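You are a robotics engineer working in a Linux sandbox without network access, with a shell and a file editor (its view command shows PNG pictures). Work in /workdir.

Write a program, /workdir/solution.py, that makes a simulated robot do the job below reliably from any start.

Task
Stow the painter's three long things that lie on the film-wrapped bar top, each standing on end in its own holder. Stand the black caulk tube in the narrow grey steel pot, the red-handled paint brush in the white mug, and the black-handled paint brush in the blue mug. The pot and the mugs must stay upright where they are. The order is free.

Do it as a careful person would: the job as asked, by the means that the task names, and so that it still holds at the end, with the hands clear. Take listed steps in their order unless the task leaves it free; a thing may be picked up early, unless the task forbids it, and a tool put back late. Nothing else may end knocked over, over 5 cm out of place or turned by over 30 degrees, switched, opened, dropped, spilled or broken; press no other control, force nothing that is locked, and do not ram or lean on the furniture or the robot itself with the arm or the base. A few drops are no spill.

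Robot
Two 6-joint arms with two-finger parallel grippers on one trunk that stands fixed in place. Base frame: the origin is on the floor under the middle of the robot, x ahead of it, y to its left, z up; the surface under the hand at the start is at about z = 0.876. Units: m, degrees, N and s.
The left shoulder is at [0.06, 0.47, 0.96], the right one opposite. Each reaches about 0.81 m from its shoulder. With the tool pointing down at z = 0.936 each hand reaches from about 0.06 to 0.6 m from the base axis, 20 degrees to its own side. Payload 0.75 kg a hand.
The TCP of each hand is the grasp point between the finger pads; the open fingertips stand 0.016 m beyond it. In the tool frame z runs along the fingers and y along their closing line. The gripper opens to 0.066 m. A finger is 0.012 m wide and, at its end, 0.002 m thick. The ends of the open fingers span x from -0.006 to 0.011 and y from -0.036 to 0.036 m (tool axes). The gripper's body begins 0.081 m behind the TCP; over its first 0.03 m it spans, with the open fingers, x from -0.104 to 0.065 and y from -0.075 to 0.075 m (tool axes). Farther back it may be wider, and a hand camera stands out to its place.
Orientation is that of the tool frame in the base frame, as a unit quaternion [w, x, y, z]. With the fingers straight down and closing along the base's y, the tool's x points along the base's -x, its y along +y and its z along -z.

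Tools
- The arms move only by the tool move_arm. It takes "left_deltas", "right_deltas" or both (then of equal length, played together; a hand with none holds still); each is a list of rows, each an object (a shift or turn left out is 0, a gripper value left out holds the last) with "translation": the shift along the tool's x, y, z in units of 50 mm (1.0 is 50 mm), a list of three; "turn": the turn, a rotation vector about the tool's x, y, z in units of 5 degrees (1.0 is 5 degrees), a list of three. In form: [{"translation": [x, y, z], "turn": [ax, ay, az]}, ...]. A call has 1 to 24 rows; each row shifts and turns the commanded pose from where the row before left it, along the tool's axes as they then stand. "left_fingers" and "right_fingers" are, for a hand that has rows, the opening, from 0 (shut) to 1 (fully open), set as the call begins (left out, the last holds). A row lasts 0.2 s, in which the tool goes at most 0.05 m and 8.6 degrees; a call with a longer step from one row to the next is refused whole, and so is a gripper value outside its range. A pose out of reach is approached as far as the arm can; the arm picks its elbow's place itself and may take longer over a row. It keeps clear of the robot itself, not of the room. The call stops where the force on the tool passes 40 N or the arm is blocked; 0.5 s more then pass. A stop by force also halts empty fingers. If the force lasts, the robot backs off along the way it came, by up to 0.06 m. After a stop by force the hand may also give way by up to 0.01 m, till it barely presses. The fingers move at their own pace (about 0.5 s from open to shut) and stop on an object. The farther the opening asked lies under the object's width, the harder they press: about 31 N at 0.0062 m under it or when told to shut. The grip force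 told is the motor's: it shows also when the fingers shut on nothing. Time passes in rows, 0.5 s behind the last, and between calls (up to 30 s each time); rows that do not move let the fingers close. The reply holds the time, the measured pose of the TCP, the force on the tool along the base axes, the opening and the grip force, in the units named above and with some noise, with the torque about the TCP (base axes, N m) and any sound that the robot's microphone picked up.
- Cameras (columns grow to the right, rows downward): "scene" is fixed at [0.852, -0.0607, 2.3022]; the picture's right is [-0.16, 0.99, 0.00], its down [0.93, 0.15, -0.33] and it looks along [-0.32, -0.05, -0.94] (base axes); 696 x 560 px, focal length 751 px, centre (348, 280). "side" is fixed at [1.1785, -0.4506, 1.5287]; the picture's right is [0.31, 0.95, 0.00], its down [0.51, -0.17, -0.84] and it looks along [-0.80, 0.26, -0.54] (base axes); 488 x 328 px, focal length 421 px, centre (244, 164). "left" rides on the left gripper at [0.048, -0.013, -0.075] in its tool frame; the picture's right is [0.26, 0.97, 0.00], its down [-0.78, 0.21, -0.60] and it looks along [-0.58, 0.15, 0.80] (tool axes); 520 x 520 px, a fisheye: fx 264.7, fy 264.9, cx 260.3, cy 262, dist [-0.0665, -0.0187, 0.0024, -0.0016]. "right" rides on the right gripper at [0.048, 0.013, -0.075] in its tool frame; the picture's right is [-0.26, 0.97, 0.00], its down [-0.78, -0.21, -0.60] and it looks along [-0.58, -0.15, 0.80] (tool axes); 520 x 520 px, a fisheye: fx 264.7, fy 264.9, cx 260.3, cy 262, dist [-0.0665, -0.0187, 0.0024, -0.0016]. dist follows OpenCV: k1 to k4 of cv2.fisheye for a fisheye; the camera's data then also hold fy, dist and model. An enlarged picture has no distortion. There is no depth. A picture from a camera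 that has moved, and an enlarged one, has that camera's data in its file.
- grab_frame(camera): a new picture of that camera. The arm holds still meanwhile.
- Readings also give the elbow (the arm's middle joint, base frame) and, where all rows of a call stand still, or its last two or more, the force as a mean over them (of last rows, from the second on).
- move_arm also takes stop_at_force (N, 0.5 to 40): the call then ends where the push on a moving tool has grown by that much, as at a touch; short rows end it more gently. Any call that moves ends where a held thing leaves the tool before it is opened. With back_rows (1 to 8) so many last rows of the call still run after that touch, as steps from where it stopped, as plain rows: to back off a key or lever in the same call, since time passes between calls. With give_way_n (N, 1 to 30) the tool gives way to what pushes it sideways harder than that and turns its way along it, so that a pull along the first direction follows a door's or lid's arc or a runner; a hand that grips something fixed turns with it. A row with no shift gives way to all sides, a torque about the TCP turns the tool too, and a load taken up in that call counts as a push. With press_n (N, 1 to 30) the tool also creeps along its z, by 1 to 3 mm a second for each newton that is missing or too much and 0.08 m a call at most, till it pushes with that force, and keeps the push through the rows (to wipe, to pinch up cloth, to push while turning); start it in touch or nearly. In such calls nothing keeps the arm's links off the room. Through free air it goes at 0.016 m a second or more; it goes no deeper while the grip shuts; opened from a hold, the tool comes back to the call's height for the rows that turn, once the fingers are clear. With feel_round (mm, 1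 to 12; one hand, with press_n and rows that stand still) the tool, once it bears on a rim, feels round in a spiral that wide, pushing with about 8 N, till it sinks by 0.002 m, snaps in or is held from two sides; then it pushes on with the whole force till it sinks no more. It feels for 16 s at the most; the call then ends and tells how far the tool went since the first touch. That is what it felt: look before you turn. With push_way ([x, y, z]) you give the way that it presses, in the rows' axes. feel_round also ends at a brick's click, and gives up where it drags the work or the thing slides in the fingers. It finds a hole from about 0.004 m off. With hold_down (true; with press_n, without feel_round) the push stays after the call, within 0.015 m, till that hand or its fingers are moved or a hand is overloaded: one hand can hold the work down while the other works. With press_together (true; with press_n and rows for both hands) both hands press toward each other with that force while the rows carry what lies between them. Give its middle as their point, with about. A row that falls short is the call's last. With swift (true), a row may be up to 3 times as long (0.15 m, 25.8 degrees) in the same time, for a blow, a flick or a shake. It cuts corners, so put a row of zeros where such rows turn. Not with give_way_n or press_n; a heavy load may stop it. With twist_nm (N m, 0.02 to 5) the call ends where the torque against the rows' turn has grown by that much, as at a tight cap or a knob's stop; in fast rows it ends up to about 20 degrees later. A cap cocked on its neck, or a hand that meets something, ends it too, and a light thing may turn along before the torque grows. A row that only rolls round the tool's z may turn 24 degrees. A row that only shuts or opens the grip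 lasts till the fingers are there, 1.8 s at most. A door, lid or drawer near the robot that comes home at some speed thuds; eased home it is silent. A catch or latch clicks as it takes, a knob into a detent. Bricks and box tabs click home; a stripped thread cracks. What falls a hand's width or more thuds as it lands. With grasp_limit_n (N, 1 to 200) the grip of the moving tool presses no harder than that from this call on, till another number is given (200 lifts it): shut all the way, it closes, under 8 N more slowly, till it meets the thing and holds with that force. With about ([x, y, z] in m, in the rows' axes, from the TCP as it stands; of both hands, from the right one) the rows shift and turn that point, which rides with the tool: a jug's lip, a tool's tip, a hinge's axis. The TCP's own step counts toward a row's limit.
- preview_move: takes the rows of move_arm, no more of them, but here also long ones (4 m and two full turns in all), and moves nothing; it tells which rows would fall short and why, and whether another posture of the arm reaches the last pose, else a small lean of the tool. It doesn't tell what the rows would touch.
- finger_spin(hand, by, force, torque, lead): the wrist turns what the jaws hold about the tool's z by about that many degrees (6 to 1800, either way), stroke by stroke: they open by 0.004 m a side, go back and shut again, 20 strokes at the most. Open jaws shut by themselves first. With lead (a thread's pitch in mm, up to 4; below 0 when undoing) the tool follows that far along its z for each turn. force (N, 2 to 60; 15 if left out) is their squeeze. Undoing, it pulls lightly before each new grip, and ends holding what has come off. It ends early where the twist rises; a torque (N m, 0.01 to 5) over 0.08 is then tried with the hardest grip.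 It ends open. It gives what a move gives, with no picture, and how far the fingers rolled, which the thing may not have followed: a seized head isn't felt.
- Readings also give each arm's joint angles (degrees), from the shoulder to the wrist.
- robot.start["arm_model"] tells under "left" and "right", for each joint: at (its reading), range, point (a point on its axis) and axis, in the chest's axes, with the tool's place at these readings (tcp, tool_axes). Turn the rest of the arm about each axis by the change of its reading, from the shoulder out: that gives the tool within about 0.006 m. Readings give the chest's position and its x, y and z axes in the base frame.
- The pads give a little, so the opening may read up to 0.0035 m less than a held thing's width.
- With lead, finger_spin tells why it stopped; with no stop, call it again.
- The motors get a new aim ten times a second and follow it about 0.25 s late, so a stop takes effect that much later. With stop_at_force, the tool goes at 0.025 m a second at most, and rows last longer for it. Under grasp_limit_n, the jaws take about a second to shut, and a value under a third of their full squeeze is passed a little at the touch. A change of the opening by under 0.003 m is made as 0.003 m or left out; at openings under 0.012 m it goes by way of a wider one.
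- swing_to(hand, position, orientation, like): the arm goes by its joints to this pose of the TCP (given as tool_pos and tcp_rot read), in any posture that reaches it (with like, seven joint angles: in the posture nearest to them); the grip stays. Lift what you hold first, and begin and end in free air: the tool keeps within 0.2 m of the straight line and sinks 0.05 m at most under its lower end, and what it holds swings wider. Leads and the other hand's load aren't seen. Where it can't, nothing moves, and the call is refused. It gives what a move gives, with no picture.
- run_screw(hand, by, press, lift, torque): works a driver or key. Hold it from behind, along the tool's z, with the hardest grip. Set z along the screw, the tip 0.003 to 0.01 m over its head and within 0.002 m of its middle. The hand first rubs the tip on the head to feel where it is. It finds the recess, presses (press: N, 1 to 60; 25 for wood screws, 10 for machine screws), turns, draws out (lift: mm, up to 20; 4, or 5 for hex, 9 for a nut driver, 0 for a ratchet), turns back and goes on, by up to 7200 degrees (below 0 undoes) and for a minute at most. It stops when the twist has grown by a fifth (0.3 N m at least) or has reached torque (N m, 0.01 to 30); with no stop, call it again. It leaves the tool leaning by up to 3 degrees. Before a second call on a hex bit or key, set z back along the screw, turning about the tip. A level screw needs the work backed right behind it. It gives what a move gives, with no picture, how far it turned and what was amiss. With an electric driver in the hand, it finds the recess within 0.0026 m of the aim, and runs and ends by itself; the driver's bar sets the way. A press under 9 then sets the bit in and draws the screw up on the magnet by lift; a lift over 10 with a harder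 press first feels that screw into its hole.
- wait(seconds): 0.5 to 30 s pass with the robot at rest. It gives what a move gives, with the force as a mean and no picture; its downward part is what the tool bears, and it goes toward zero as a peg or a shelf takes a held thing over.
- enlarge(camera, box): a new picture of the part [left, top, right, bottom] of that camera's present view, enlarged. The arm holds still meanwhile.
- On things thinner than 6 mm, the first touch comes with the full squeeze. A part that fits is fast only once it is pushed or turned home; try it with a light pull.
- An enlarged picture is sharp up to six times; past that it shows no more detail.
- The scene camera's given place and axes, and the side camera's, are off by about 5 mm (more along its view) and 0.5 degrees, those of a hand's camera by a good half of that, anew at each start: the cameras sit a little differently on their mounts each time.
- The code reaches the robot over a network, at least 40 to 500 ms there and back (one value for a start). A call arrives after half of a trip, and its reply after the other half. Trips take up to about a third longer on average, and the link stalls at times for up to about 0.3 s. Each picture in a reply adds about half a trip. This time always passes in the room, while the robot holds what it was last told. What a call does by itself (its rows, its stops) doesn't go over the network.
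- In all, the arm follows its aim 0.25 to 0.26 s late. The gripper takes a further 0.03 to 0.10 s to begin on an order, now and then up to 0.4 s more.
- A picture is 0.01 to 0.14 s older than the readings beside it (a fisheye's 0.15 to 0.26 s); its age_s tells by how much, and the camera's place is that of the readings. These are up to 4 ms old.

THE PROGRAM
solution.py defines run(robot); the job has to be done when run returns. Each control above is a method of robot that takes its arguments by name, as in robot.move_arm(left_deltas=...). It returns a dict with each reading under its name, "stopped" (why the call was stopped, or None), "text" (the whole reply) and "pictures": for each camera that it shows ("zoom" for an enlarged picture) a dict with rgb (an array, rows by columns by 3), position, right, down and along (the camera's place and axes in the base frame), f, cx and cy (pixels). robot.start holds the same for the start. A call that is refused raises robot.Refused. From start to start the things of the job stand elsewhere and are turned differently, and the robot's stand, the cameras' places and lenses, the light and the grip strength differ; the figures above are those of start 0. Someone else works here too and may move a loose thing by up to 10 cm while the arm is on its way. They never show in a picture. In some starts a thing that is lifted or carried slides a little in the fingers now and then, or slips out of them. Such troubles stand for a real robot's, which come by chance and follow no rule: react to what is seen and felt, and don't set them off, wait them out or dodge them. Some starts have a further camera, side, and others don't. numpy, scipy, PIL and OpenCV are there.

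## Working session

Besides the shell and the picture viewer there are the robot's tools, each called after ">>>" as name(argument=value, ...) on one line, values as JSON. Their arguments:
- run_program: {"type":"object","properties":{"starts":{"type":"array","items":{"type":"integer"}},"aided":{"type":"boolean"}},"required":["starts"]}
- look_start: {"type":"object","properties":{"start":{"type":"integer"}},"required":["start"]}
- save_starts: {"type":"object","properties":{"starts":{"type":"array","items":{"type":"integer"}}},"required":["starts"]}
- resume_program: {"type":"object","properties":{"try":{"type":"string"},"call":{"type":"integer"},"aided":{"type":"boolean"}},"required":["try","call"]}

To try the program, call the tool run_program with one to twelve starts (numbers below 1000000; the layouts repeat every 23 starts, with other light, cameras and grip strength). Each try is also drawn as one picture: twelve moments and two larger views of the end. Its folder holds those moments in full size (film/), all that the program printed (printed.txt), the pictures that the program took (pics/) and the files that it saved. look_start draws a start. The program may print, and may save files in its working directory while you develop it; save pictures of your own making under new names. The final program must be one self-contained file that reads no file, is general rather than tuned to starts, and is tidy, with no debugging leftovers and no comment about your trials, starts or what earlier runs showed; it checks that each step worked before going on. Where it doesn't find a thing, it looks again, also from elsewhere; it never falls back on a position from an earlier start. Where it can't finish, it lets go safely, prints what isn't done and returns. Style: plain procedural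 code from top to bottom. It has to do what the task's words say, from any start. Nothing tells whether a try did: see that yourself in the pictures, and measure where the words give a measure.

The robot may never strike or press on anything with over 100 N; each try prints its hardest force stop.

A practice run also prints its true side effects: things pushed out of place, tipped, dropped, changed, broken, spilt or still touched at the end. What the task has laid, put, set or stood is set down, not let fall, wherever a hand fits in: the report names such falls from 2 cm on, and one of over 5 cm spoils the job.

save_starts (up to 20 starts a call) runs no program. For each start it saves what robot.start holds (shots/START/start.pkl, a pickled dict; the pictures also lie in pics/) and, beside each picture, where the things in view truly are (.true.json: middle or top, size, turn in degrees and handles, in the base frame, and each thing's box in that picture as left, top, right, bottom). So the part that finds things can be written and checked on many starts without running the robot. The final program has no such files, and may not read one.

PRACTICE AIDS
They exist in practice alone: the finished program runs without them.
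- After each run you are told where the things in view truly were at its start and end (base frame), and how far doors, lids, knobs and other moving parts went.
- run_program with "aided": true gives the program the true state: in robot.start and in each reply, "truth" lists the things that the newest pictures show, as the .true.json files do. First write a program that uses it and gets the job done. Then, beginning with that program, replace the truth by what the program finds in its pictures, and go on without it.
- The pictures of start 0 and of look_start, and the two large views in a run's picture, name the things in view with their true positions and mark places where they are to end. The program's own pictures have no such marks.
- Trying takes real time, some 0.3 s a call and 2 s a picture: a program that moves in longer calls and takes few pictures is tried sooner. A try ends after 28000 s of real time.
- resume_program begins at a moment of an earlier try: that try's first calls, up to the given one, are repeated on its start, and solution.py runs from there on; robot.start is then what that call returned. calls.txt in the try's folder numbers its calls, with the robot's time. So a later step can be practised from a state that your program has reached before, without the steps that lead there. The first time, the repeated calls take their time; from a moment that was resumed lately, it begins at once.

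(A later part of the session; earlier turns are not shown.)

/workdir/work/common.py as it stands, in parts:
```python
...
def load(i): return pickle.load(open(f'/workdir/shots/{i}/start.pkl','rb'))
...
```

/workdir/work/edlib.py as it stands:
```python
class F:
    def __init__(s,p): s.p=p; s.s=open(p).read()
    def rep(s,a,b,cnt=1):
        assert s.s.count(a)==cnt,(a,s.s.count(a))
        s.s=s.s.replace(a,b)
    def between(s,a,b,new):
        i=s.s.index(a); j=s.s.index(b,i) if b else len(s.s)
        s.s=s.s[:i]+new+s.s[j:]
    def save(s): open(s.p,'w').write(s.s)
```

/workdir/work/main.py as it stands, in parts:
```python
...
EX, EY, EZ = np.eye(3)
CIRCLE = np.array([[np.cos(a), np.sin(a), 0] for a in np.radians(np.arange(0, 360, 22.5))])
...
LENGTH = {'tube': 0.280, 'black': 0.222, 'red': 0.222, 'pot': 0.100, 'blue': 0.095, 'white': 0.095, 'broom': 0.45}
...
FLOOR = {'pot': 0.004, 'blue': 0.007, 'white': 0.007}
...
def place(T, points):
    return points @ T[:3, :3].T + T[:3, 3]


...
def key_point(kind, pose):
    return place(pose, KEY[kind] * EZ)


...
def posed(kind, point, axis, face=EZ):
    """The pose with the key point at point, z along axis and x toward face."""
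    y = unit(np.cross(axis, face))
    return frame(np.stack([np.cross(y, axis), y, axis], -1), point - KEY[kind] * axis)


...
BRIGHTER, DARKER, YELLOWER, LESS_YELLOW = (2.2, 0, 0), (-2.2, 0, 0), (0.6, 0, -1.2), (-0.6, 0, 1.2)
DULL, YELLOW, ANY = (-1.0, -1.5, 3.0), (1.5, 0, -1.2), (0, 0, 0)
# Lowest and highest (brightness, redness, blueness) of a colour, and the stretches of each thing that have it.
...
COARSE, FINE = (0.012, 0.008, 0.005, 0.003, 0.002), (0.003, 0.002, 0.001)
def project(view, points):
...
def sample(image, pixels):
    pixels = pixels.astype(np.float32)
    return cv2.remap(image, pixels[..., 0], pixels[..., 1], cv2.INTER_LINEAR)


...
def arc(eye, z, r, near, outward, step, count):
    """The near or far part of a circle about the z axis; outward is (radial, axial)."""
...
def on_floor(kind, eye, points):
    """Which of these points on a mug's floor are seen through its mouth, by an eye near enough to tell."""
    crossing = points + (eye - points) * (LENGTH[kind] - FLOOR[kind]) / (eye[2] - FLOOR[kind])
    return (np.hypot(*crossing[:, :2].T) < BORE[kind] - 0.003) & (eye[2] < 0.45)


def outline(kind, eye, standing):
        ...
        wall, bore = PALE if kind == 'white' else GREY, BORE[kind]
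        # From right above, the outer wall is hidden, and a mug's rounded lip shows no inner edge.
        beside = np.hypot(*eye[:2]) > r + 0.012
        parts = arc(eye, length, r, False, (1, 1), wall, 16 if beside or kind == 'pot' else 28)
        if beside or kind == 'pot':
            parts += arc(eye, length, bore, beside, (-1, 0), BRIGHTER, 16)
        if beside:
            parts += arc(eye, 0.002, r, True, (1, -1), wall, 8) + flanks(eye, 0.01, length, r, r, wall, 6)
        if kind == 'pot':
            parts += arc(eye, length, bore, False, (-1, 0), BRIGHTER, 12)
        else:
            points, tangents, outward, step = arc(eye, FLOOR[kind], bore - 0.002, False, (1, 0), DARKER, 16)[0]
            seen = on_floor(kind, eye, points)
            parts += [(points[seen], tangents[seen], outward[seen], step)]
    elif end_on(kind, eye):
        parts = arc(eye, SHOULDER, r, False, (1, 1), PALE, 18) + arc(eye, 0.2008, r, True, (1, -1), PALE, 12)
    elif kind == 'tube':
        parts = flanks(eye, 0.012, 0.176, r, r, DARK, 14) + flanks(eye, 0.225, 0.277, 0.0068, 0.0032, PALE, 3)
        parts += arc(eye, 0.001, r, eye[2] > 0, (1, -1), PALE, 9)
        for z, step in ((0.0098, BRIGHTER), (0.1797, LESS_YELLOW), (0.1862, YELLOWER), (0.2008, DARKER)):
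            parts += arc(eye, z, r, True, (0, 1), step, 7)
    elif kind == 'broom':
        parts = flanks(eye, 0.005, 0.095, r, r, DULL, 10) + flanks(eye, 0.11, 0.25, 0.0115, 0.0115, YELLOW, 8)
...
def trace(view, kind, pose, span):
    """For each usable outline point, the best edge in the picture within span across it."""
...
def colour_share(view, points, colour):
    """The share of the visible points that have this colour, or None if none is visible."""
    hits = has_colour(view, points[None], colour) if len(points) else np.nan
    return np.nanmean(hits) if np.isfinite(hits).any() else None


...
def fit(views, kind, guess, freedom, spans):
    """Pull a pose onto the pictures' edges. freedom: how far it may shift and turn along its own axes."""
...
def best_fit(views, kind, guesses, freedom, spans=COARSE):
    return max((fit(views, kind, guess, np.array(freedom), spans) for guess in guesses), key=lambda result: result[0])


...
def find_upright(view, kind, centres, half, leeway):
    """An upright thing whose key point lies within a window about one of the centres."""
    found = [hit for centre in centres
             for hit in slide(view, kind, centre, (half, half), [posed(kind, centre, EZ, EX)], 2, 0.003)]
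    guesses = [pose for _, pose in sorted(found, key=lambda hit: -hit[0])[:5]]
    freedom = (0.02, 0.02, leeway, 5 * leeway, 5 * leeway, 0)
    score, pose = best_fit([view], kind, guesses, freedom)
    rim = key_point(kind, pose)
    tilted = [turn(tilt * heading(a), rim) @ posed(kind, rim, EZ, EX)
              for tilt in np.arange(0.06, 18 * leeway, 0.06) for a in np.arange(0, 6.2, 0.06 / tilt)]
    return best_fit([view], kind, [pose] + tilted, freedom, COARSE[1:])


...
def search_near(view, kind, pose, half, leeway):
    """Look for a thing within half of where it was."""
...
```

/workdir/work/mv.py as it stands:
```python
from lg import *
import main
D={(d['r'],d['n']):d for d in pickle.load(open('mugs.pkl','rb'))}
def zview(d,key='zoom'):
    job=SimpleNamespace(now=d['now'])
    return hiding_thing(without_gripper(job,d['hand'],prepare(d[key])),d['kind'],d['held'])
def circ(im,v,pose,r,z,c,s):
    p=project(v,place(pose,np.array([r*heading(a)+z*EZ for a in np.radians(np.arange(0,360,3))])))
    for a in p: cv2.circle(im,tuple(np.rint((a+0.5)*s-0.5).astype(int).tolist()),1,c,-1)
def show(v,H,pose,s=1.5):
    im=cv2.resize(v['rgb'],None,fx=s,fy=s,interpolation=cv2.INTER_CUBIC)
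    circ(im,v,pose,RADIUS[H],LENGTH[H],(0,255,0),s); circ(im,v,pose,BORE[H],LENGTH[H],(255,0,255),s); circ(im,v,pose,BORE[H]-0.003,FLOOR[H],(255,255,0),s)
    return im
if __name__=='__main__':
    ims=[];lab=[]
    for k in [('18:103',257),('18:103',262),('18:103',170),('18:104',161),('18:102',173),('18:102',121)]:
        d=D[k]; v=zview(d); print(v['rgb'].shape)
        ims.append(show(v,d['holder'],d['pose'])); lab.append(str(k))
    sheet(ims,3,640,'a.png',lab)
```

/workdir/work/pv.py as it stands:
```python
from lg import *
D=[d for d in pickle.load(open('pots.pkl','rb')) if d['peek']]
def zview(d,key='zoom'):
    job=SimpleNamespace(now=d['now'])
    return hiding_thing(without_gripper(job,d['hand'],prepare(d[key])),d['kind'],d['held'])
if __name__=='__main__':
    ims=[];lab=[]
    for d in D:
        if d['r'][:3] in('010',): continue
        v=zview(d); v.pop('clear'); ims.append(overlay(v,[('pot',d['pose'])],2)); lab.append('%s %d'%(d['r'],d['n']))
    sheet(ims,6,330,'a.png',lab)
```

View /workdir/work/a.png

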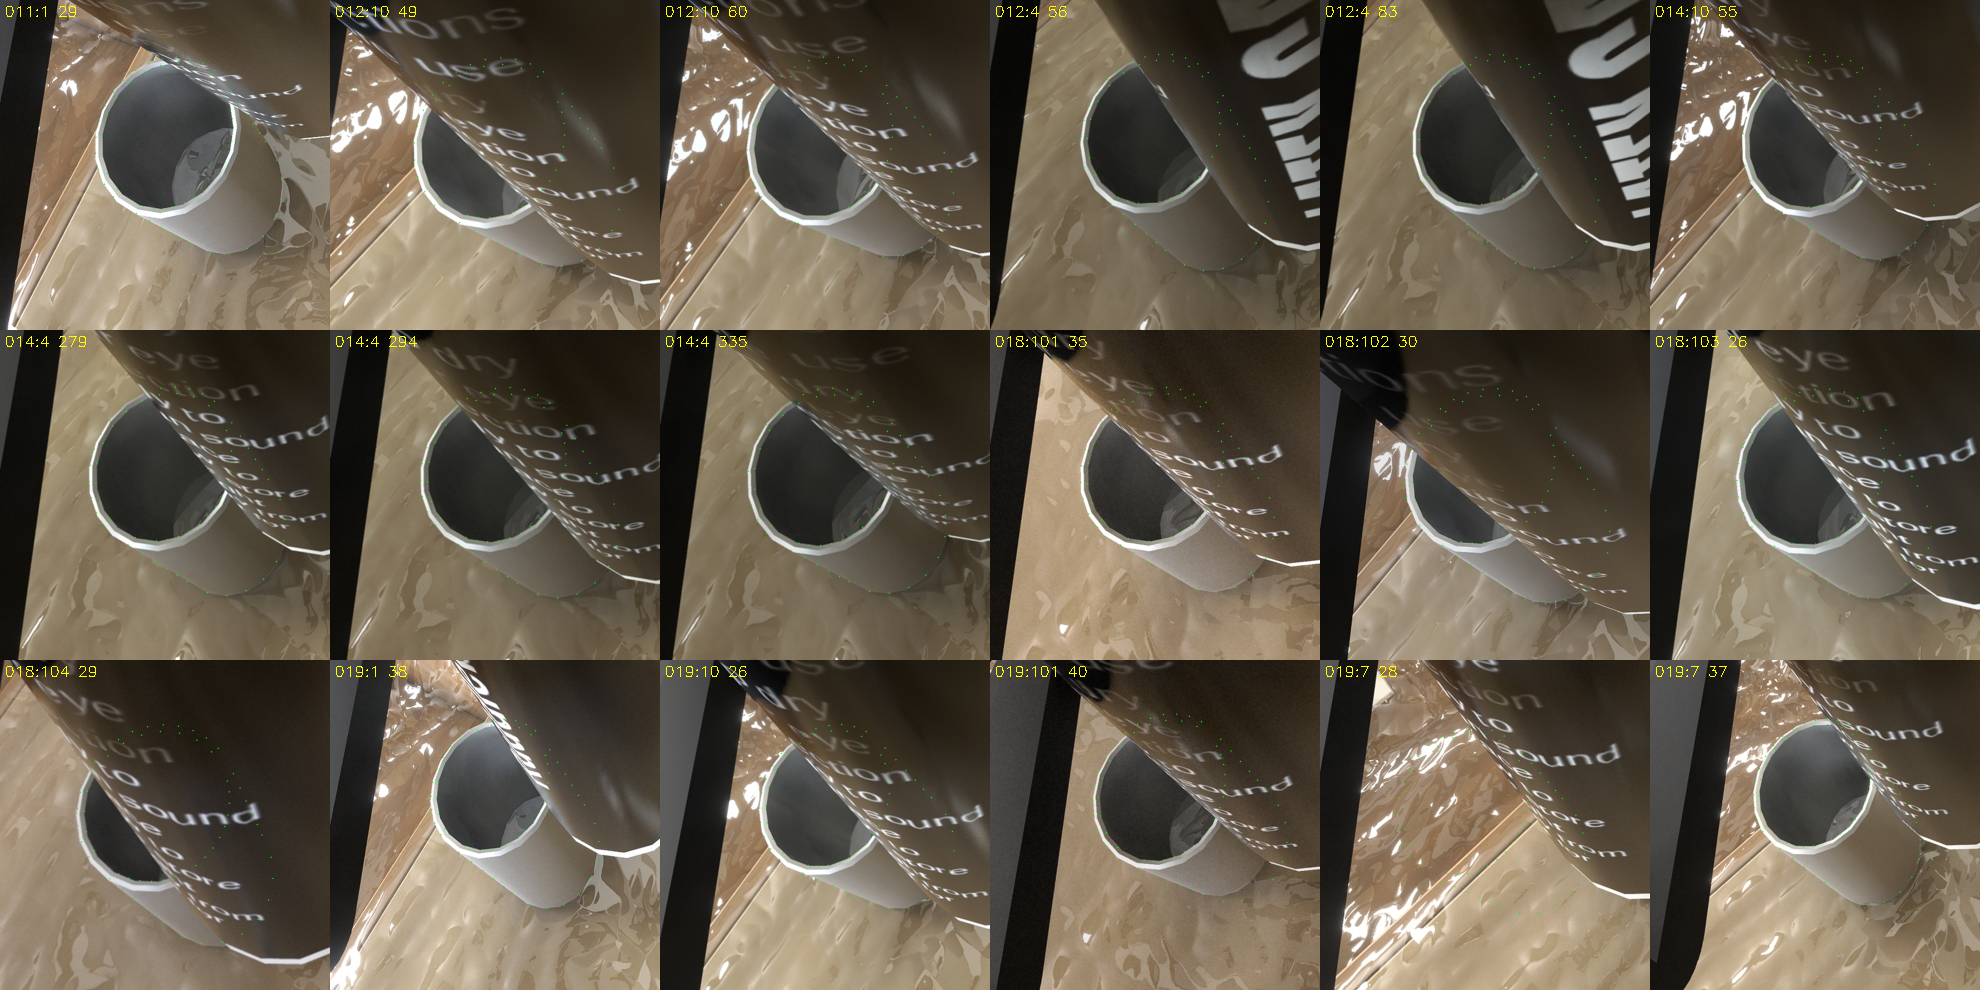

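```bash
cd /workdir/work; python3 - <<'E'
from edlib import F
f=F('main.py')
f.rep("""            parts += arc(eye, length, bore, False, (-1, 0), BRIGHTER, 12)
        else:
            points, tangents, outward, step = arc(eye, FLOOR[kind], bore - 0.002, False, (1, 0), DARKER, 16)[0]
            seen = on_floor(kind, eye, points)
            parts += [(points[seen], tangents[seen], outward[seen], step)]
""","""            parts += arc(eye, length, bore, False, (-1, 0), BRIGHTER, 12)
        floor, step = (bore - POTR, SHEEN) if kind == 'pot' else (bore - 0.002, DARKER)
        points, tangents, outward, _ = arc(eye, FLOOR[kind], floor, False, (1, 0), step, 16)[0]
        seen = on_floor(kind, eye, points)
        parts += [(points[seen], tangents[seen], outward[seen], step)]
""")
f.rep("DULL, YELLOW, ANY = (-1.0, -1.5, 3.0), (1.5, 0, -1.2), (0, 0, 0)","DULL, YELLOW, SHEEN, ANY = (-1.0, -1.5, 3.0), (1.5, 0, -1.2), (7, 0, 0), (0, 0, 0)\nPOTR = 0")
f.save()
E
cat > pv2.py <<'E'
from pv import *
import main
A=pickle.load(open('pots.pkl','rb'))
main.SHEEN=(float(sys.argv[1]),0,0); main.POTR=float(sys.argv[2])
errs=[]
for i,d in enumerate(A):
    if not d['peek'] or i+1>=len(A) or A[i+1]['peek']: continue
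    ref=A[i+1]['up']; s=''; row=[]
    for key in ('wide','zoom'):
        v=zview(d,key); sc,p=search_near(v,'pot',d['pose'],0.015,0.012)
        e=trace(v,'pot',p,0.002); fl=(e['points'][:,2]>0.003)&(e['points'][:,2]<0.005)&e['usable']
        mouth=np.vstack([0.008*CIRCLE,0.018*CIRCLE])+0.1*EZ; val=sample(v['features'],project(v,place(p,mouth))[None])[0][sample(v['clear'],project(v,place(p,mouth))[None])[0]>0.99]
        s+=' | %.2f err %s dz %.0f floor n%d s%.1f off %.1f'%(sc,np.round(p[:2,2]-ref[:2],3),1000*(key_point('pot',p)-key_point('pot',A[i+1]['pose']))[2],fl.sum(),e['strength'][fl].mean() if fl.any() else 0,1000*np.mean((e['offset']/e['scale'])[fl]) if fl.any() else 0)
        row+=list(p[:2,2]-ref[:2])
    errs.append(row); print(d['r'],d['n'],s,np.round(np.median(val,0),2),np.round(val[:,2].min(),2))
errs=np.array(errs); print(errs.mean(0).round(3),errs.std(0).round(3))
E
export OMP_NUM_THREADS=1; python3 pv2.py 7 0 > o1.txt 2>&1 & python3 pv2.py 0.01 0 > o2.txt 2>&1; wait; cat o1.txt; cut -c1-140 o2.txt
```

```text
010:1 27  | 0.85 err [ 0.011 -0.019] dz 0 floor n5 s1.0 off 0.3 | 0.84 err [ 0.005 -0.014] dz -1 floor n6 s1.0 off 0.0 [ 0.55 -0.02  0.01] -0.02
011:1 29  | 0.81 err [ 0.01  -0.005] dz -0 floor n8 s1.0 off 0.1 | 0.77 err [ 0.008 -0.006] dz -0 floor n8 s1.0 off 0.1 [ 0.54 -0.02  0.01] -0.02
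012:10 60  | 0.81 err [ 0.031 -0.004] dz 1 floor n3 s1.0 off 0.1 | 0.86 err [ 0.019 -0.001] dz 1 floor n4 s1.0 off 0.0 [ 0.62 -0.01 -0.03] -0.06
012:4 56  | 0.75 err [0.083 0.002] dz 6 floor n3 s1.0 off -0.1 | 0.71 err [ 0.023 -0.003] dz 2 floor n6 s0.8 off -0.1 [ 0.46 -0.01 -0.06] -0.08
012:4 83  | 0.77 err [ 0.076 -0.01 ] dz 6 floor n4 s1.0 off -0.3 | 0.67 err [ 0.074 -0.012] dz 9 floor n4 s0.7 off 0.5 [ 0.45 -0.01 -0.06] -0.07
014:10 55  | 0.78 err [ 0.016 -0.012] dz 1 floor n3 s1.0 off -0.2 | 0.77 err [0.01  0.001] dz -0 floor n4 s1.0 off 0.0 [ 0.61 -0.01 -0.03] -0.06
014:4 279  | 0.73 err [0.081 0.016] dz 9 floor n3 s1.0 off 0.6 | 0.73 err [0.012 0.003] dz 1 floor n6 s0.6 off -0.0 [ 0.51 -0.   -0.05] -0.08
014:4 294  | 0.74 err [0.066 0.031] dz 7 floor n3 s1.0 off 0.8 | 0.76 err [0.007 0.011] dz 1 floor n5 s0.7 off 0.0 [ 0.53 -0.01 -0.06] -0.08
014:4 335  | 0.74 err [0.077 0.002] dz 8 floor n4 s0.9 off -0.2 | 0.72 err [ 0.013 -0.004] dz 2 floor n6 s0.7 off -0.0 [ 0.5  -0.   -0.06] -0.09
018:101 35  | 0.80 err [0.025 0.008] dz 2 floor n4 s1.0 off -0.6 | 0.71 err [0.01  0.015] dz 3 floor n5 s0.8 off -0.1 [ 0.53  0.03 -0.07] -0.29
018:102 30  | 0.62 err [-0.003 -0.017] dz 4 floor n1 s1.0 off -0.2 | 0.66 err [-0.001 -0.012] dz -3 floor n2 s1.0 off -0.1 [ 0.9  -0.02  0.01] -0.01
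018:103 26  | 0.77 err [ 0.063 -0.004] dz 6 floor n3 s1.0 off 0.2 | 0.75 err [ 0.068 -0.007] dz 9 floor n3 s1.0 off 0.6 [ 0.52 -0.02 -0.02] -0.04
018:104 29  | 0.57 err [ 0.119 -0.031] dz 4 floor n0 s0.0 off 0.0 | 0.64 err [ 0.012 -0.01 ] dz 2 floor n1 s1.0 off -0.3 [ 0.64  0.01 -0.04] -0.05
019:1 38  | 0.84 err [0.002 0.006] dz -2 floor n5 s1.0 off 0.1 | 0.80 err [-0.002  0.006] dz -1 floor n6 s1.0 off 0.0 [ 0.52 -0.02  0.01] -0.02
019:10 26  | 0.79 err [0.08  0.016] dz 4 floor n0 s0.0 off 0.0 | 0.81 err [0.011 0.001] dz -1 floor n3 s1.0 off 0.1 [ 0.68 -0.01 -0.03] -0.05
019:101 40  | 0.80 err [ 0.032 -0.004] dz -13 floor n5 s1.0 off -0.7 | 0.71 err [0.014 0.007] dz -12 floor n5 s0.8 off -0.3 [ 0.49  0.02 -0.06] -0.1
019:7 37  | 0.79 err [-0.005 -0.007] dz -4 floor n6 s1.0 off -0.4 | 0.80 err [-0.008  0.005] dz -3 floor n6 s1.0 off -0.0 [ 0.58 -0.01 -0.03] -0.06
[ 0.045 -0.002  0.016 -0.001] [0.037 0.014 0.021 0.008]
010:1 27  | 0.77 err [ 0.135 -0.009] dz 15 floor n1 s0.0 off -2.4 | 0.71 err [ 0.011 -0.015] dz -0 floor n6 s0.0 off 0.3 [ 0.55 -0.02  0.01]
011:1 29  | 0.70 err [ 0.064 -0.004] dz 4 floor n6 s0.0 off 1.1 | 0.65 err [ 0.019 -0.004] dz 0 floor n8 s0.0 off 0.7 [ 0.54 -0.02  0.01] -0
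012:10 60  | 0.75 err [0.127 0.036] dz 12 floor n0 s0.0 off 0.0 | 0.75 err [ 0.017 -0.   ] dz 0 floor n4 s0.0 off -0.2 [ 0.62 -0.01 -0.03] -
012:4 56  | 0.70 err [0.14  0.009] dz 13 floor n0 s0.0 off 0.0 | 0.67 err [0.146 0.021] dz 21 floor n0 s0.0 off 0.0 [ 0.48 -0.01 -0.05] -0.0
012:4 83  | 0.72 err [ 0.143 -0.011] dz 14 floor n0 s0.0 off 0.0 | 0.64 err [ 0.129 -0.001] dz 19 floor n2 s0.0 off -0.4 [ 0.45 -0.01 -0.06]
014:10 55  | 0.70 err [0.034 0.004] dz 1 floor n2 s0.0 off 1.4 | 0.69 err [0.132 0.04 ] dz 18 floor n0 s0.0 off 0.0 [ 0.62 -0.01 -0.03] -0.0
014:4 279  | 0.68 err [0.127 0.014] dz 14 floor n0 s0.0 off 0.0 | 0.65 err [0.014 0.002] dz 1 floor n6 s0.0 off 0.2 [ 0.51 -0.01 -0.05] -0.0
014:4 294  | 0.70 err [0.12  0.021] dz 14 floor n0 s0.0 off 0.0 | 0.68 err [0.084 0.024] dz 11 floor n2 s0.0 off 1.3 [ 0.54 -0.01 -0.06] -0.
014:4 335  | 0.66 err [0.063 0.005] dz 6 floor n4 s0.0 off -0.5 | 0.65 err [0.111 0.022] dz 16 floor n3 s0.0 off 0.3 [ 0.49 -0.01 -0.06] -0.
018:101 35  | 0.72 err [-0.005  0.002] dz -1 floor n4 s0.0 off -2.3 | 0.64 err [0.088 0.02 ] dz 12 floor n3 s0.0 off 0.3 [ 0.55  0.03 -0.06]
018:102 30  | 0.60 err [ 0.004 -0.02 ] dz 2 floor n0 s0.0 off 0.0 | 0.62 err [ 0.042 -0.001] dz 3 floor n0 s0.0 off 0.0 [ 0.91 -0.02  0.01] 
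018:103 26  | 0.72 err [0.14  0.006] dz 15 floor n0 s0.0 off 0.0 | 0.70 err [ 0.068 -0.006] dz 8 floor n3 s0.0 off 0.6 [ 0.52 -0.03 -0.02] -
018:104 29  | 0.57 err [ 0.119 -0.031] dz 4 floor n0 s0.0 off 0.0 | 0.63 err [ 0.077 -0.019] dz 12 floor n0 s0.0 off 0.0 [ 0.68  0.03 -0.04]
019:1 38  | 0.79 err [0.1   0.021] dz 8 floor n0 s0.0 off 0.0 | 0.70 err [0.013 0.01 ] dz 0 floor n6 s0.0 off 0.8 [ 0.52 -0.02  0.01] -0.02
019:10 26  | 0.79 err [0.08  0.016] dz 4 floor n0 s0.0 off 0.0 | 0.79 err [0.075 0.02 ] dz 9 floor n0 s0.0 off 0.0 [ 0.69 -0.01 -0.03] -0.05
019:101 40  | 0.72 err [0.082 0.041] dz -8 floor n3 s0.0 off 0.5 | 0.66 err [0.083 0.015] dz -4 floor n4 s0.0 off -0.1 [ 0.5   0.02 -0.05] -
019:7 37  | 0.77 err [0.045 0.013] dz 1 floor n0 s0.0 off 0.0 | 0.71 err [0.003 0.007] dz -2 floor n4 s0.0 off 0.1 [ 0.58 -0.01 -0.03] -0.06
[0.089 0.007 0.065 0.008] [0.047 0.018 0.046 0.015]
```

```bash
cd /workdir/work; python3 - <<'E'
from edlib import F
f=F('main.py')
f.rep("""    return best_fit([view], kind, [pose] + tilted, freedom, COARSE[1:])
""","""    fits = [fit([view], kind, guess, np.array(freedom), COARSE[1:]) for guess in [pose] + tilted]
    # Tilts are compared by the sum of their evidence, so that hiding a faint edge gains nothing.
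    return max(fits, key=lambda result: (result[0] - BASE) * trace(view, kind, result[1], 0.002)['usable'].sum())
""")
f.rep("POTR = 0","POTR, BASE = 0, 0.2")
f.save()
E
sed -i 's/main.POTR=float(sys.argv\[2\])/main.BASE=float(sys.argv[2])/' pv2.py
export OMP_NUM_THREADS=1; python3 pv2.py 7 0.2 > o1.txt 2>&1 & python3 pv2.py 7 0.35 > o2.txt 2>&1; wait; cut -c1-140 o1.txt; cut -c1-140 o2.txt; cat mv5.py
```

```text
010:1 27  | 0.85 err [ 0.011 -0.014] dz -1 floor n5 s1.0 off 0.2 | 0.84 err [ 0.005 -0.014] dz -1 floor n6 s1.0 off 0.0 [ 0.55 -0.02  0.01] 
011:1 29  | 0.81 err [ 0.01  -0.005] dz -0 floor n8 s1.0 off 0.1 | 0.77 err [ 0.008 -0.006] dz -0 floor n8 s1.0 off 0.1 [ 0.54 -0.02  0.01] 
012:10 60  | 0.80 err [0.029 0.01 ] dz 1 floor n3 s1.0 off 0.3 | 0.86 err [ 0.019 -0.001] dz 1 floor n4 s1.0 off 0.0 [ 0.62 -0.01 -0.03] -0.
012:4 56  | 0.74 err [ 0.084 -0.006] dz 6 floor n3 s1.0 off 0.0 | 0.71 err [ 0.023 -0.003] dz 2 floor n6 s0.8 off -0.1 [ 0.46 -0.01 -0.06] -
012:4 83  | 0.77 err [ 0.076 -0.01 ] dz 6 floor n4 s1.0 off -0.3 | 0.66 err [ 0.022 -0.001] dz 2 floor n6 s0.5 off -0.1 [ 0.45 -0.01 -0.06] 
014:10 55  | 0.75 err [ 0.026 -0.028] dz -1 floor n4 s1.0 off -0.1 | 0.77 err [0.01  0.001] dz -0 floor n4 s1.0 off 0.0 [ 0.61 -0.01 -0.03] 
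014:4 279  | 0.73 err [0.076 0.02 ] dz 7 floor n4 s1.0 off -0.5 | 0.73 err [0.012 0.003] dz 1 floor n6 s0.6 off -0.0 [ 0.51 -0.   -0.05] -0.
014:4 294  | 0.73 err [0.056 0.026] dz 6 floor n3 s1.0 off 0.1 | 0.76 err [0.007 0.011] dz 1 floor n5 s0.7 off 0.0 [ 0.53 -0.01 -0.06] -0.08
014:4 335  | 0.74 err [0.077 0.002] dz 8 floor n4 s0.9 off -0.2 | 0.72 err [ 0.013 -0.004] dz 2 floor n6 s0.7 off -0.0 [ 0.5  -0.   -0.06] -
018:101 35  | 0.80 err [0.025 0.008] dz 2 floor n4 s1.0 off -0.6 | 0.71 err [0.01  0.015] dz 3 floor n5 s0.8 off -0.1 [ 0.53  0.03 -0.07] -0
018:102 30  | 0.62 err [-0.003 -0.017] dz 4 floor n1 s1.0 off -0.2 | 0.66 err [-0.001 -0.012] dz -3 floor n2 s1.0 off -0.1 [ 0.9  -0.02  0.0
018:103 26  | 0.77 err [ 0.063 -0.004] dz 6 floor n3 s1.0 off 0.2 | 0.73 err [ 0.013 -0.013] dz 3 floor n5 s0.6 off -0.1 [ 0.52 -0.03 -0.02]
018:104 29  | 0.57 err [ 0.119 -0.031] dz 4 floor n0 s0.0 off 0.0 | 0.64 err [ 0.012 -0.01 ] dz 2 floor n1 s1.0 off -0.3 [ 0.64  0.01 -0.04]
019:1 38  | 0.84 err [0.003 0.009] dz -3 floor n6 s1.0 off 0.1 | 0.80 err [-0.002  0.006] dz -1 floor n6 s1.0 off 0.0 [ 0.52 -0.02  0.01] -0
019:10 26  | 0.76 err [ 0.022 -0.026] dz -1 floor n2 s1.0 off -0.8 | 0.81 err [0.011 0.001] dz -1 floor n3 s1.0 off 0.1 [ 0.68 -0.01 -0.03] 
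019:101 40  | 0.80 err [ 0.032 -0.004] dz -13 floor n5 s1.0 off -0.7 | 0.70 err [0.014 0.005] dz -12 floor n5 s0.8 off -0.3 [ 0.49  0.02 -0.
019:7 37  | 0.79 err [-0.005 -0.007] dz -4 floor n6 s1.0 off -0.4 | 0.80 err [-0.008  0.005] dz -3 floor n6 s1.0 off -0.0 [ 0.58 -0.01 -0.03
[ 0.041 -0.004  0.01  -0.001] [0.035 0.016 0.008 0.008]
010:1 27  | 0.85 err [ 0.011 -0.014] dz -1 floor n5 s1.0 off 0.2 | 0.84 err [ 0.005 -0.014] dz -1 floor n6 s1.0 off 0.0 [ 0.55 -0.02  0.01] 
011:1 29  | 0.81 err [ 0.01  -0.005] dz -0 floor n8 s1.0 off 0.1 | 0.77 err [ 0.008 -0.006] dz -0 floor n8 s1.0 off 0.1 [ 0.54 -0.02  0.01] 
012:10 60  | 0.80 err [0.029 0.01 ] dz 1 floor n3 s1.0 off 0.3 | 0.86 err [ 0.019 -0.001] dz 1 floor n4 s1.0 off 0.0 [ 0.62 -0.01 -0.03] -0.
012:4 56  | 0.74 err [ 0.084 -0.006] dz 6 floor n3 s1.0 off 0.0 | 0.71 err [ 0.023 -0.003] dz 2 floor n6 s0.8 off -0.1 [ 0.46 -0.01 -0.06] -
012:4 83  | 0.77 err [ 0.076 -0.01 ] dz 6 floor n4 s1.0 off -0.3 | 0.66 err [ 0.022 -0.001] dz 2 floor n6 s0.5 off -0.1 [ 0.45 -0.01 -0.06] 
014:10 55  | 0.75 err [ 0.026 -0.028] dz -1 floor n4 s1.0 off -0.1 | 0.77 err [0.01  0.001] dz -0 floor n4 s1.0 off 0.0 [ 0.61 -0.01 -0.03] 
014:4 279  | 0.73 err [0.076 0.02 ] dz 7 floor n4 s1.0 off -0.5 | 0.73 err [0.012 0.003] dz 1 floor n6 s0.6 off -0.0 [ 0.51 -0.   -0.05] -0.
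014:4 294  | 0.73 err [0.056 0.026] dz 6 floor n3 s1.0 off 0.1 | 0.76 err [0.007 0.011] dz 1 floor n5 s0.7 off 0.0 [ 0.53 -0.01 -0.06] -0.08
014:4 335  | 0.74 err [0.077 0.002] dz 8 floor n4 s0.9 off -0.2 | 0.72 err [ 0.013 -0.004] dz 2 floor n6 s0.7 off -0.0 [ 0.5  -0.   -0.06] -
018:101 35  | 0.80 err [0.025 0.008] dz 2 floor n4 s1.0 off -0.6 | 0.71 err [0.01  0.015] dz 3 floor n5 s0.8 off -0.1 [ 0.53  0.03 -0.07] -0
018:102 30  | 0.62 err [-0.003 -0.017] dz 4 floor n1 s1.0 off -0.2 | 0.66 err [-0.001 -0.012] dz -3 floor n2 s1.0 off -0.1 [ 0.9  -0.02  0.0
018:103 26  | 0.77 err [ 0.063 -0.004] dz 6 floor n3 s1.0 off 0.2 | 0.73 err [ 0.013 -0.013] dz 3 floor n5 s0.6 off -0.1 [ 0.52 -0.03 -0.02]
018:104 29  | 0.57 err [ 0.119 -0.031] dz 4 floor n0 s0.0 off 0.0 | 0.64 err [ 0.012 -0.01 ] dz 2 floor n1 s1.0 off -0.3 [ 0.64  0.01 -0.04]
019:1 38  | 0.84 err [0.003 0.009] dz -3 floor n6 s1.0 off 0.1 | 0.80 err [-0.002  0.006] dz -1 floor n6 s1.0 off 0.0 [ 0.52 -0.02  0.01] -0
019:10 26  | 0.76 err [ 0.022 -0.026] dz -1 floor n2 s1.0 off -0.8 | 0.81 err [0.011 0.001] dz -1 floor n3 s1.0 off 0.1 [ 0.68 -0.01 -0.03] 
019:101 40  | 0.80 err [ 0.032 -0.004] dz -13 floor n5 s1.0 off -0.7 | 0.70 err [0.014 0.005] dz -12 floor n5 s0.8 off -0.3 [ 0.49  0.02 -0.
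019:7 37  | 0.79 err [-0.005 -0.007] dz -4 floor n6 s1.0 off -0.4 | 0.80 err [-0.008  0.005] dz -3 floor n6 s1.0 off -0.0 [ 0.58 -0.01 -0.03
[ 0.041 -0.004  0.01  -0.001] [0.035 0.016 0.008 0.008]
from mv import *
ims=[];lab=[]
def show2(v,H,pose,s=1.5):
    im=cv2.resize(v['rgb'],None,fx=s,fy=s,interpolation=cv2.INTER_CUBIC)
    _,at,n,_=drawn(v,H,pose,lambda X:project(v,X))
    for a in at: cv2.circle(im,tuple(np.rint((a+0.5)*s-0.5).astype(int).tolist()),2,(0,255,0),-1)
    return im
for k in [('18:104',29),('18:102',30)]:
    d=D[k]; H=d['holder']; w=zview(d,'wide'); v=zview(d); ref=d['pose']
    for off in ((0,0,0),(0.04,0.02,0.015),(-0.03,-0.04,-0.015)):
        s,p=search_near(w,H,posed(H,key_point(H,ref)+off,EZ,EX),0.06,0.012)
        s2,p2=best_fit([v],H,[p],(0.004,0.004,0.006,0.03,0.03,0),(0.008,0.005)+FINE)
        ims.append(show2(v,H,p2)); lab.append('%s %.2f z%.0f'%(k,s2,key_point(H,p2)[2]*1000))
sheet(ims,3,660,'a.png',lab)
```

```bash
cd /workdir/work; python3 - <<'E'
from edlib import F
f=F('main.py')
f.rep("\nPOTR, BASE = 0, 0.2","")
f.rep("(result[0] - BASE)","(result[0] - 0.25)")
f.rep("floor, step = (bore - POTR, SHEEN)","floor, step = (bore, SHEEN)")
f.rep("""        if kind == 'pot':
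            return score
""","""        if kind == 'pot':
            grey = colour_share(view, place(pose, 0.016 * CIRCLE + LENGTH[kind] * EZ), 'grey')
            return score * (1 if grey is None else 0.6 + 0.4 * min(grey / 0.7, 1))
""")
f.rep('''"""Which of these points on a mug's floor''','''"""Which of these points on a holder's floor''')
f.save()
E
cat t7.py; cat mv4.py
```

```text
from common import load, truth, loadpic
from main import *
import sys,time
def truepose(th,k):
    t=th[k]
    if k in BORE: return shift([*t['top'][:2],t['top'][2]-FLOOR[k]])
    ti=np.radians(t['tilt']); y=np.radians(t['yaw'])
    if k=='tube':
        a=np.array([-np.cos(y)*np.sin(ti),-np.sin(y)*np.sin(ti),np.cos(ti)]); c=0.14
    else: a=heading(y); c=0.111
    return posed(k,np.array(t['centre'])+(KEY[k]-c)*a,a)
if __name__=='__main__':
  cam=sys.argv[1]
  for i in range(int(sys.argv[2]),int(sys.argv[3])):
    th=truth(i); v=prepare(load(i)['pictures'][cam]); s=f'{i:2d} '; t=time.time()
    for k in ('blue','white','pot','tube','red','black'):
        f=lambda v: search_bar(v,k)
        sc,pose=f(v)
        p0=truepose(th,k) if k in th else pose
        e=np.linalg.norm((key_point(k,pose)-key_point(k,p0))[:2])+np.linalg.norm(pose[:3,2]-p0[:3,2])*0.05
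        v=hiding_thing(v,k,pose)
        s2,_=f(v)
        s+=f"{k} {sc:.2f} {e*1000:3.0f}{'!' if e>0.035 else ' '}({s2:.2f})| "
    s+='standing %.2f'%search_bar(v,'tube',True)[0]
    print(s,round(time.time()-t,1),flush=True)
# first looks: search from the wide view, then zoom
from mv import *
import time
REF=pickle.load(open('mugref.pkl','rb'))
for k,d in D.items():
    H=d['holder']
    if not d['first'] or (k[0]=='18:101' and (k[1]>235 or 140<k[1]<200)): continue
    w=zview(d,'wide'); v=zview(d); ref=REF.get(k,d['pose'])
    out=[]
    for off in ((0,0,0),(0.04,0.02,0.015),(-0.03,-0.04,-0.015)):
        t=time.time()
        s,p=search_near(w,H,posed(H,key_point(H,ref)+off,EZ,EX),0.06,0.012)
        s2,p2=best_fit([v],H,[p],(0.004,0.004,0.006,0.03,0.03,0),(0.008,0.005)+FINE)
        out.append('%.2f %.2f %s %s'%(s,s2,np.round((key_point(H,p2)-key_point(H,ref))*1000).astype(int),np.round((p2-ref)[:2,2],2)))
    print(k,H,np.round(ref[:2,2],2),*out,'%.1fs'%(time.time()-t),sep=' | ')
```

```bash
cd /workdir/work; export OMP_NUM_THREADS=1; cat > mv7.py <<'E'
from mv import *
import time
REF=pickle.load(open('mugref.pkl','rb'))
for k,d in D.items():
    H=d['holder']
    if not d['first'] or (k[0]=='18:101' and (k[1]>235 or 140<k[1]<200)): continue
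    w=zview(d,'wide'); v=zview(d); ref=REF.get(k,d['pose'])
    out=[]
    for off in ((0.04,0.02,0.015),(-0.03,-0.04,-0.015)):
        t=time.time()
        s,p=search_near(w,H,posed(H,key_point(H,ref)+off,EZ,EX),0.06,0.012)
        s2,p2=search_near(v,H,p,0.015,0.012)
        out.append('%.2f %.2f %s %s'%(s,s2,np.round((key_point(H,p2)-key_point(H,ref))*1000).astype(int),np.round((p2-ref)[:2,2],2)))
    f=[search_near(w,H,posed(H,key_point(H,ref)+off,EZ,EX),0.06,0.012)[0] for off in ((0.11,0,0),(0,-0.11,0),(-0.11,0,0))]
    print(k,H,np.round(ref[:2,2],2),*out,'false',np.round(f,2),sep=' | ',flush=True)
E
timeout 570 python3 t7.py scene 0 23 > o1.txt 2>&1 & timeout 570 python3 mv7.py > o2.txt 2>&1; wait; cat o1.txt o2.txt
```

```text
 0 blue 0.77   5 (0.49)| white 0.89   4 (0.51)| pot 0.85   5 (0.39)| tube 0.79   6 (0.29)| red 0.92   5 (0.18)| black 0.70   4 (0.25)| standing 0.25 10.0
 1 blue 0.80  11 (0.41)| white 0.76   6 (0.38)| pot 0.72  10 (0.44)| tube 0.61  13 (0.23)| red 0.86   9 (0.16)| black 0.63  10 (0.36)| standing 0.18 9.2
 2 blue 0.75   4 (0.44)| white 0.81   5 (0.39)| pot 0.81   6 (0.44)| tube 0.72   8 (0.29)| red 0.92   5 (0.15)| black 0.69   5 (0.44)| standing 0.15 10.6
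 3 blue 0.75  16 (0.45)| white 0.79  16 (0.43)| pot 0.85  16 (0.32)| tube 0.74  18 (0.26)| red 0.90  19 (0.15)| black 0.71  19 (0.41)| standing 0.15 9.7
 4 blue 0.81  11 (0.44)| white 0.75   7 (0.39)| pot 0.67   5 (0.46)| tube 0.64   8 (0.27)| red 0.87  10 (0.11)| black 0.64  11 (0.27)| standing 0.19 9.7
 5 blue 0.81   5 (0.47)| white 0.83   5 (0.38)| pot 0.81   7 (0.42)| tube 0.71   6 (0.28)| red 0.92   6 (0.15)| black 0.69   5 (0.30)| standing 0.10 10.0
 6 blue 0.81  18 (0.42)| white 0.78   0 (0.40)| pot 0.73  15 (0.38)| tube 0.68  24 (0.30)| red 0.88  23 (0.25)| black 0.67  22 (0.40)| standing 0.20 10.9
 7 blue 0.80  10 (0.43)| white 0.79   0 (0.42)| pot 0.77   6 (0.39)| tube 0.73  11 (0.20)| red 0.90  11 (0.21)| black 0.70  10 (0.47)| standing 0.15 10.6
 8 blue 0.71   3 (0.40)| white 0.79   0 (0.39)| pot 0.76   7 (0.33)| tube 0.75   8 (0.25)| red 0.89   7 (0.15)| black 0.70   5 (0.43)| standing 0.09 11.2
 9 blue 0.79  11 (0.49)| white 0.85   8 (0.44)| pot 0.84  12 (0.38)| tube 0.72  13 (0.14)| red 0.89  15 (0.18)| black 0.72  10 (0.27)| standing 0.19 11.2
10 blue 0.79   9 (0.47)| white 0.81  10 (0.40)| pot 0.78  10 (0.35)| tube 0.78   9 (0.38)| red 0.90   9 (0.14)| black 0.74  10 (0.43)| standing 0.12 10.6
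11 blue 0.79   9 (0.46)| white 0.83  10 (0.37)| pot 0.78  11 (0.36)| tube 0.72  10 (0.27)| red 0.34  11 (0.15)| black 0.68   9 (0.35)| standing 0.10 10.2
12 blue 0.79  16 (0.44)| white 0.78  12 (0.38)| pot 0.75  12 (0.39)| tube 0.72  14 (0.27)| red 0.91  15 (0.13)| black 0.66  15 (0.39)| standing 0.23 10.1
13 blue 0.74   5 (0.46)| white 0.84   4 (0.39)| pot 0.82   0 (0.33)| tube 0.74   3 (0.41)| red 0.90  10 (0.14)| black 0.70   2 (0.34)| standing 0.18 10.4
14 blue 0.82  13 (0.43)| white 0.79   0 (0.39)| pot 0.76  10 (0.41)| tube 0.66  13 (0.27)| red 0.87  11 (0.15)| black 0.65  11 (0.41)| standing 0.03 10.5
15 blue 0.85   7 (0.48)| white 0.78   6 (0.48)| pot 0.82   5 (0.39)| tube 0.78   3 (0.24)| red 0.91   7 (0.14)| black 0.69   6 (0.36)| standing 0.06 10.5
16 blue 0.75   6 (0.42)| white 0.80  12 (0.49)| pot 0.75   5 (0.34)| tube 0.73   9 (0.27)| red 0.86  16 (0.15)| black 0.72  10 (0.44)| standing 0.22 10.8
17 blue 0.74  15 (0.46)| white 0.82  18 (0.39)| pot 0.79  17 (0.40)| tube 0.70  18 (0.25)| red 0.90  20 (0.15)| black 0.69  16 (0.35)| standing 0.19 9.6
18 blue 0.74  20 (0.41)| white 0.81  25 (0.46)| pot 0.78  24 (0.39)| tube 0.77  24 (0.45)| red 0.91  25 (0.15)| black 0.73  21 (0.44)| standing 0.24 10.0
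19 blue 0.78  10 (0.39)| white 0.76   9 (0.32)| pot 0.61   9 (0.32)| tube 0.67  12 (0.27)| red 0.88  12 (0.25)| black 0.64  12 (0.37)| standing 0.16 10.1
20 blue 0.82  20 (0.39)| white 0.73  18 (0.39)| pot 0.72  16 (0.35)| tube 0.63  18 (0.47)| red 0.68  19 (0.27)| black 0.43 498!(0.43)| standing 0.34 9.9
21 blue 0.75  27 (0.42)| white 0.71  27 (0.40)| pot 0.79  18 (0.44)| tube 0.72  23 (0.33)| red 0.90  27 (0.14)| black 0.71  26 (0.46)| standing 0.14 10.3
22 blue 0.72  14 (0.41)| white 0.73  12 (0.43)| pot 0.89   0 (0.42)| tube 0.80  10 (0.22)| red 0.91  17 (0.16)| black 0.73  14 (0.37)| standing 0.16 10.5
('14:1', 83) | blue | [ 0.01 -0.02] | 0.77 0.69 [ 0  0 -1] [ 0. -0.] | 0.74 0.69 [ 0  0 -1] [ 0. -0.] | false | [0.31 0.11 0.14]
('14:1', 187) | white | [ 0.1  -0.02] | 0.69 0.58 [0 0 0] [ 0.   -0.01] | 0.68 0.58 [0 0 0] [ 0.   -0.01] | false | [0.41 0.14 0.18]
('14:4', 143) | blue | [-0.06  0.03] | 0.58 0.89 [0 0 0] [0.   0.01] | 0.58 0.89 [0 0 0] [0.   0.01] | false | [0.16 0.05 0.28]
('14:4', 197) | white | [-0.03  0.02] | 0.66 0.61 [0 0 0] [ 0. -0.] | 0.66 0.61 [0 0 0] [ 0. -0.] | false | [0.29 0.14 0.41]
('14:4', 279) | pot | [-0.01  0.02] | 0.73 0.73 [0 0 1] [0.01 0.  ] | 0.73 0.74 [-1  0  1] [0.01 0.  ] | false | [0.11 0.   0.11]
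('14:4', 294) | pot | [-0.    0.01] | 0.73 0.76 [0 0 0] [0. 0.] | 0.73 0.76 [0 0 0] [0. 0.] | false | [0.19 0.   0.14]
('14:4', 335) | pot | [-0.    0.02] | 0.74 0.72 [-1  0  2] [0.01 0.  ] | 0.74 0.73 [-1  0  2] [0.01 0.  ] | false | [0.19 0.02 0.14]
('14:10', 55) | pot | [0.01 0.05] | 0.78 0.77 [0 0 0] [-0.01 -0.  ] | 0.75 0.77 [0 0 0] [-0.01 -0.  ] | false | [0.28 0.05 0.25]
('14:10', 134) | blue | [-0.04 -0.03] | 0.90 0.82 [0 0 0] [ 0.01 -0.01] | 0.90 0.82 [0 0 0] [ 0.01 -0.01] | false | [0.09 0.2  0.27]
('14:10', 210) | white | [ 0.   -0.06] | 0.59 0.56 [0 0 0] [-0.01  0.02] | 0.59 0.56 [0 0 0] [-0.01  0.02] | false | [0.46 0.15 0.19]
('14:10', 227) | white | [ 0.   -0.06] | 0.61 0.60 [0 0 0] [0. 0.] | 0.61 0.60 [0 0 0] [0. 0.] | false | [0.48 0.14 0.2 ]
('14:10', 243) | white | [ 0.   -0.05] | 0.59 0.59 [0 0 0] [ 0. -0.] | 0.59 0.59 [0 0 0] [ 0. -0.] | false | [0.39 0.31 0.17]
('18:101', 35) | pot | [0.01 0.01] | 0.80 0.71 [-1  0  2] [-0.  0.] | 0.80 0.71 [-1  0  2] [-0.  0.] | false | [0.24 0.09 0.22]
('18:101', 127) | blue | [-0.06  0.1 ] | 0.85 0.75 [0 0 0] [-0. -0.] | 0.85 0.75 [0 0 0] [-0. -0.] | false | [0.15 0.11 0.1 ]
('18:101', 138) | blue | [-0.06  0.1 ] | 0.86 0.77 [0 0 0] [ 0. -0.] | 0.86 0.77 [0 0 0] [ 0. -0.] | false | [0.14 0.12 0.13]
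('18:101', 221) | white | [-0.05  0.07] | 0.78 0.60 [1 1 0] [0.08 0.08] | 0.78 0.60 [1 1 0] [0.08 0.08] | false | [0.06 0.12 0.  ]
('18:102', 30) | pot | [-0.01  0.04] | 0.61 0.63 [ 0  0 -1] [0. 0.] | 0.62 0.65 [ 1  0 -3] [ 0. -0.] | false | [0.25 0.   0.31]
('18:102', 118) | blue | [-0.02 -0.03] | 0.57 0.92 [ 0 -1 -3] [-0.01 -0.01] | 0.57 0.92 [ 0 -1 -3] [-0.01 -0.01] | false | [0.15 0.03 0.03]
('18:102', 168) | white | [ 0.03 -0.05] | 0.66 0.51 [1 2 0] [0.07 0.14] | 0.68 0.51 [1 1 0] [0.07 0.13] | false | [0.06 0.15 0.14]
('18:103', 26) | pot | [-0.03 -0.02] | 0.78 0.73 [-1  0  3] [0.01 0.  ] | 0.77 0.72 [-1  0  3] [0.01 0.  ] | false | [0.13 0.   0.13]
('18:103', 165) | blue | [0.09 0.16] | 0.55 0.82 [0 0 0] [0.   0.01] | 0.52 0.82 [0 0 0] [0.   0.01] | false | [0.03 0.06 0.07]
('18:103', 237) | white | [-0.01  0.18] | 0.69 0.57 [1 0 0] [ 0.07 -0.1 ] | 0.69 0.57 [1 0 0] [ 0.07 -0.1 ] | false | [0.33 0.16 0.15]
('18:103', 251) | white | [0.   0.17] | 0.68 0.71 [0 0 0] [-0.01 -0.01] | 0.68 0.71 [0 0 0] [-0.01 -0.01] | false | [0.18 0.1  0.13]
('18:103', 273) | white | [0.01 0.18] | 0.70 0.55 [1 0 0] [ 0.07 -0.1 ] | 0.69 0.73 [0 0 0] [-0.01 -0.01] | false | [0.36 0.13 0.16]
('18:103', 336) | blue | [0.09 0.16] | 0.50 0.82 [0 0 0] [0.   0.01] | 0.52 0.82 [0 0 0] [0.   0.01] | false | [0.02 0.21 0.03]
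('18:104', 29) | pot | [-0.02 -0.02] | 0.54 0.63 [-1  0  3] [0.04 0.  ] | 0.55 0.64 [0 0 1] [0.03 0.01] | false | [0.22 0.01 0.15]
('18:104', 106) | blue | [-0.03 -0.02] | 0.69 0.90 [ 0 -1 -6] [-0.01 -0.01] | 0.69 0.90 [ 0 -1 -6] [-0.01 -0.01] | false | [0.26 0.03 0.  ]
('18:104', 156) | white | [ 0.03 -0.03] | 0.72 0.49 [-1  2 -1] [-0.15  0.16] | 0.72 0.52 [1 1 0] [0.07 0.13] | false | [0.11 0.11 0.09]
```

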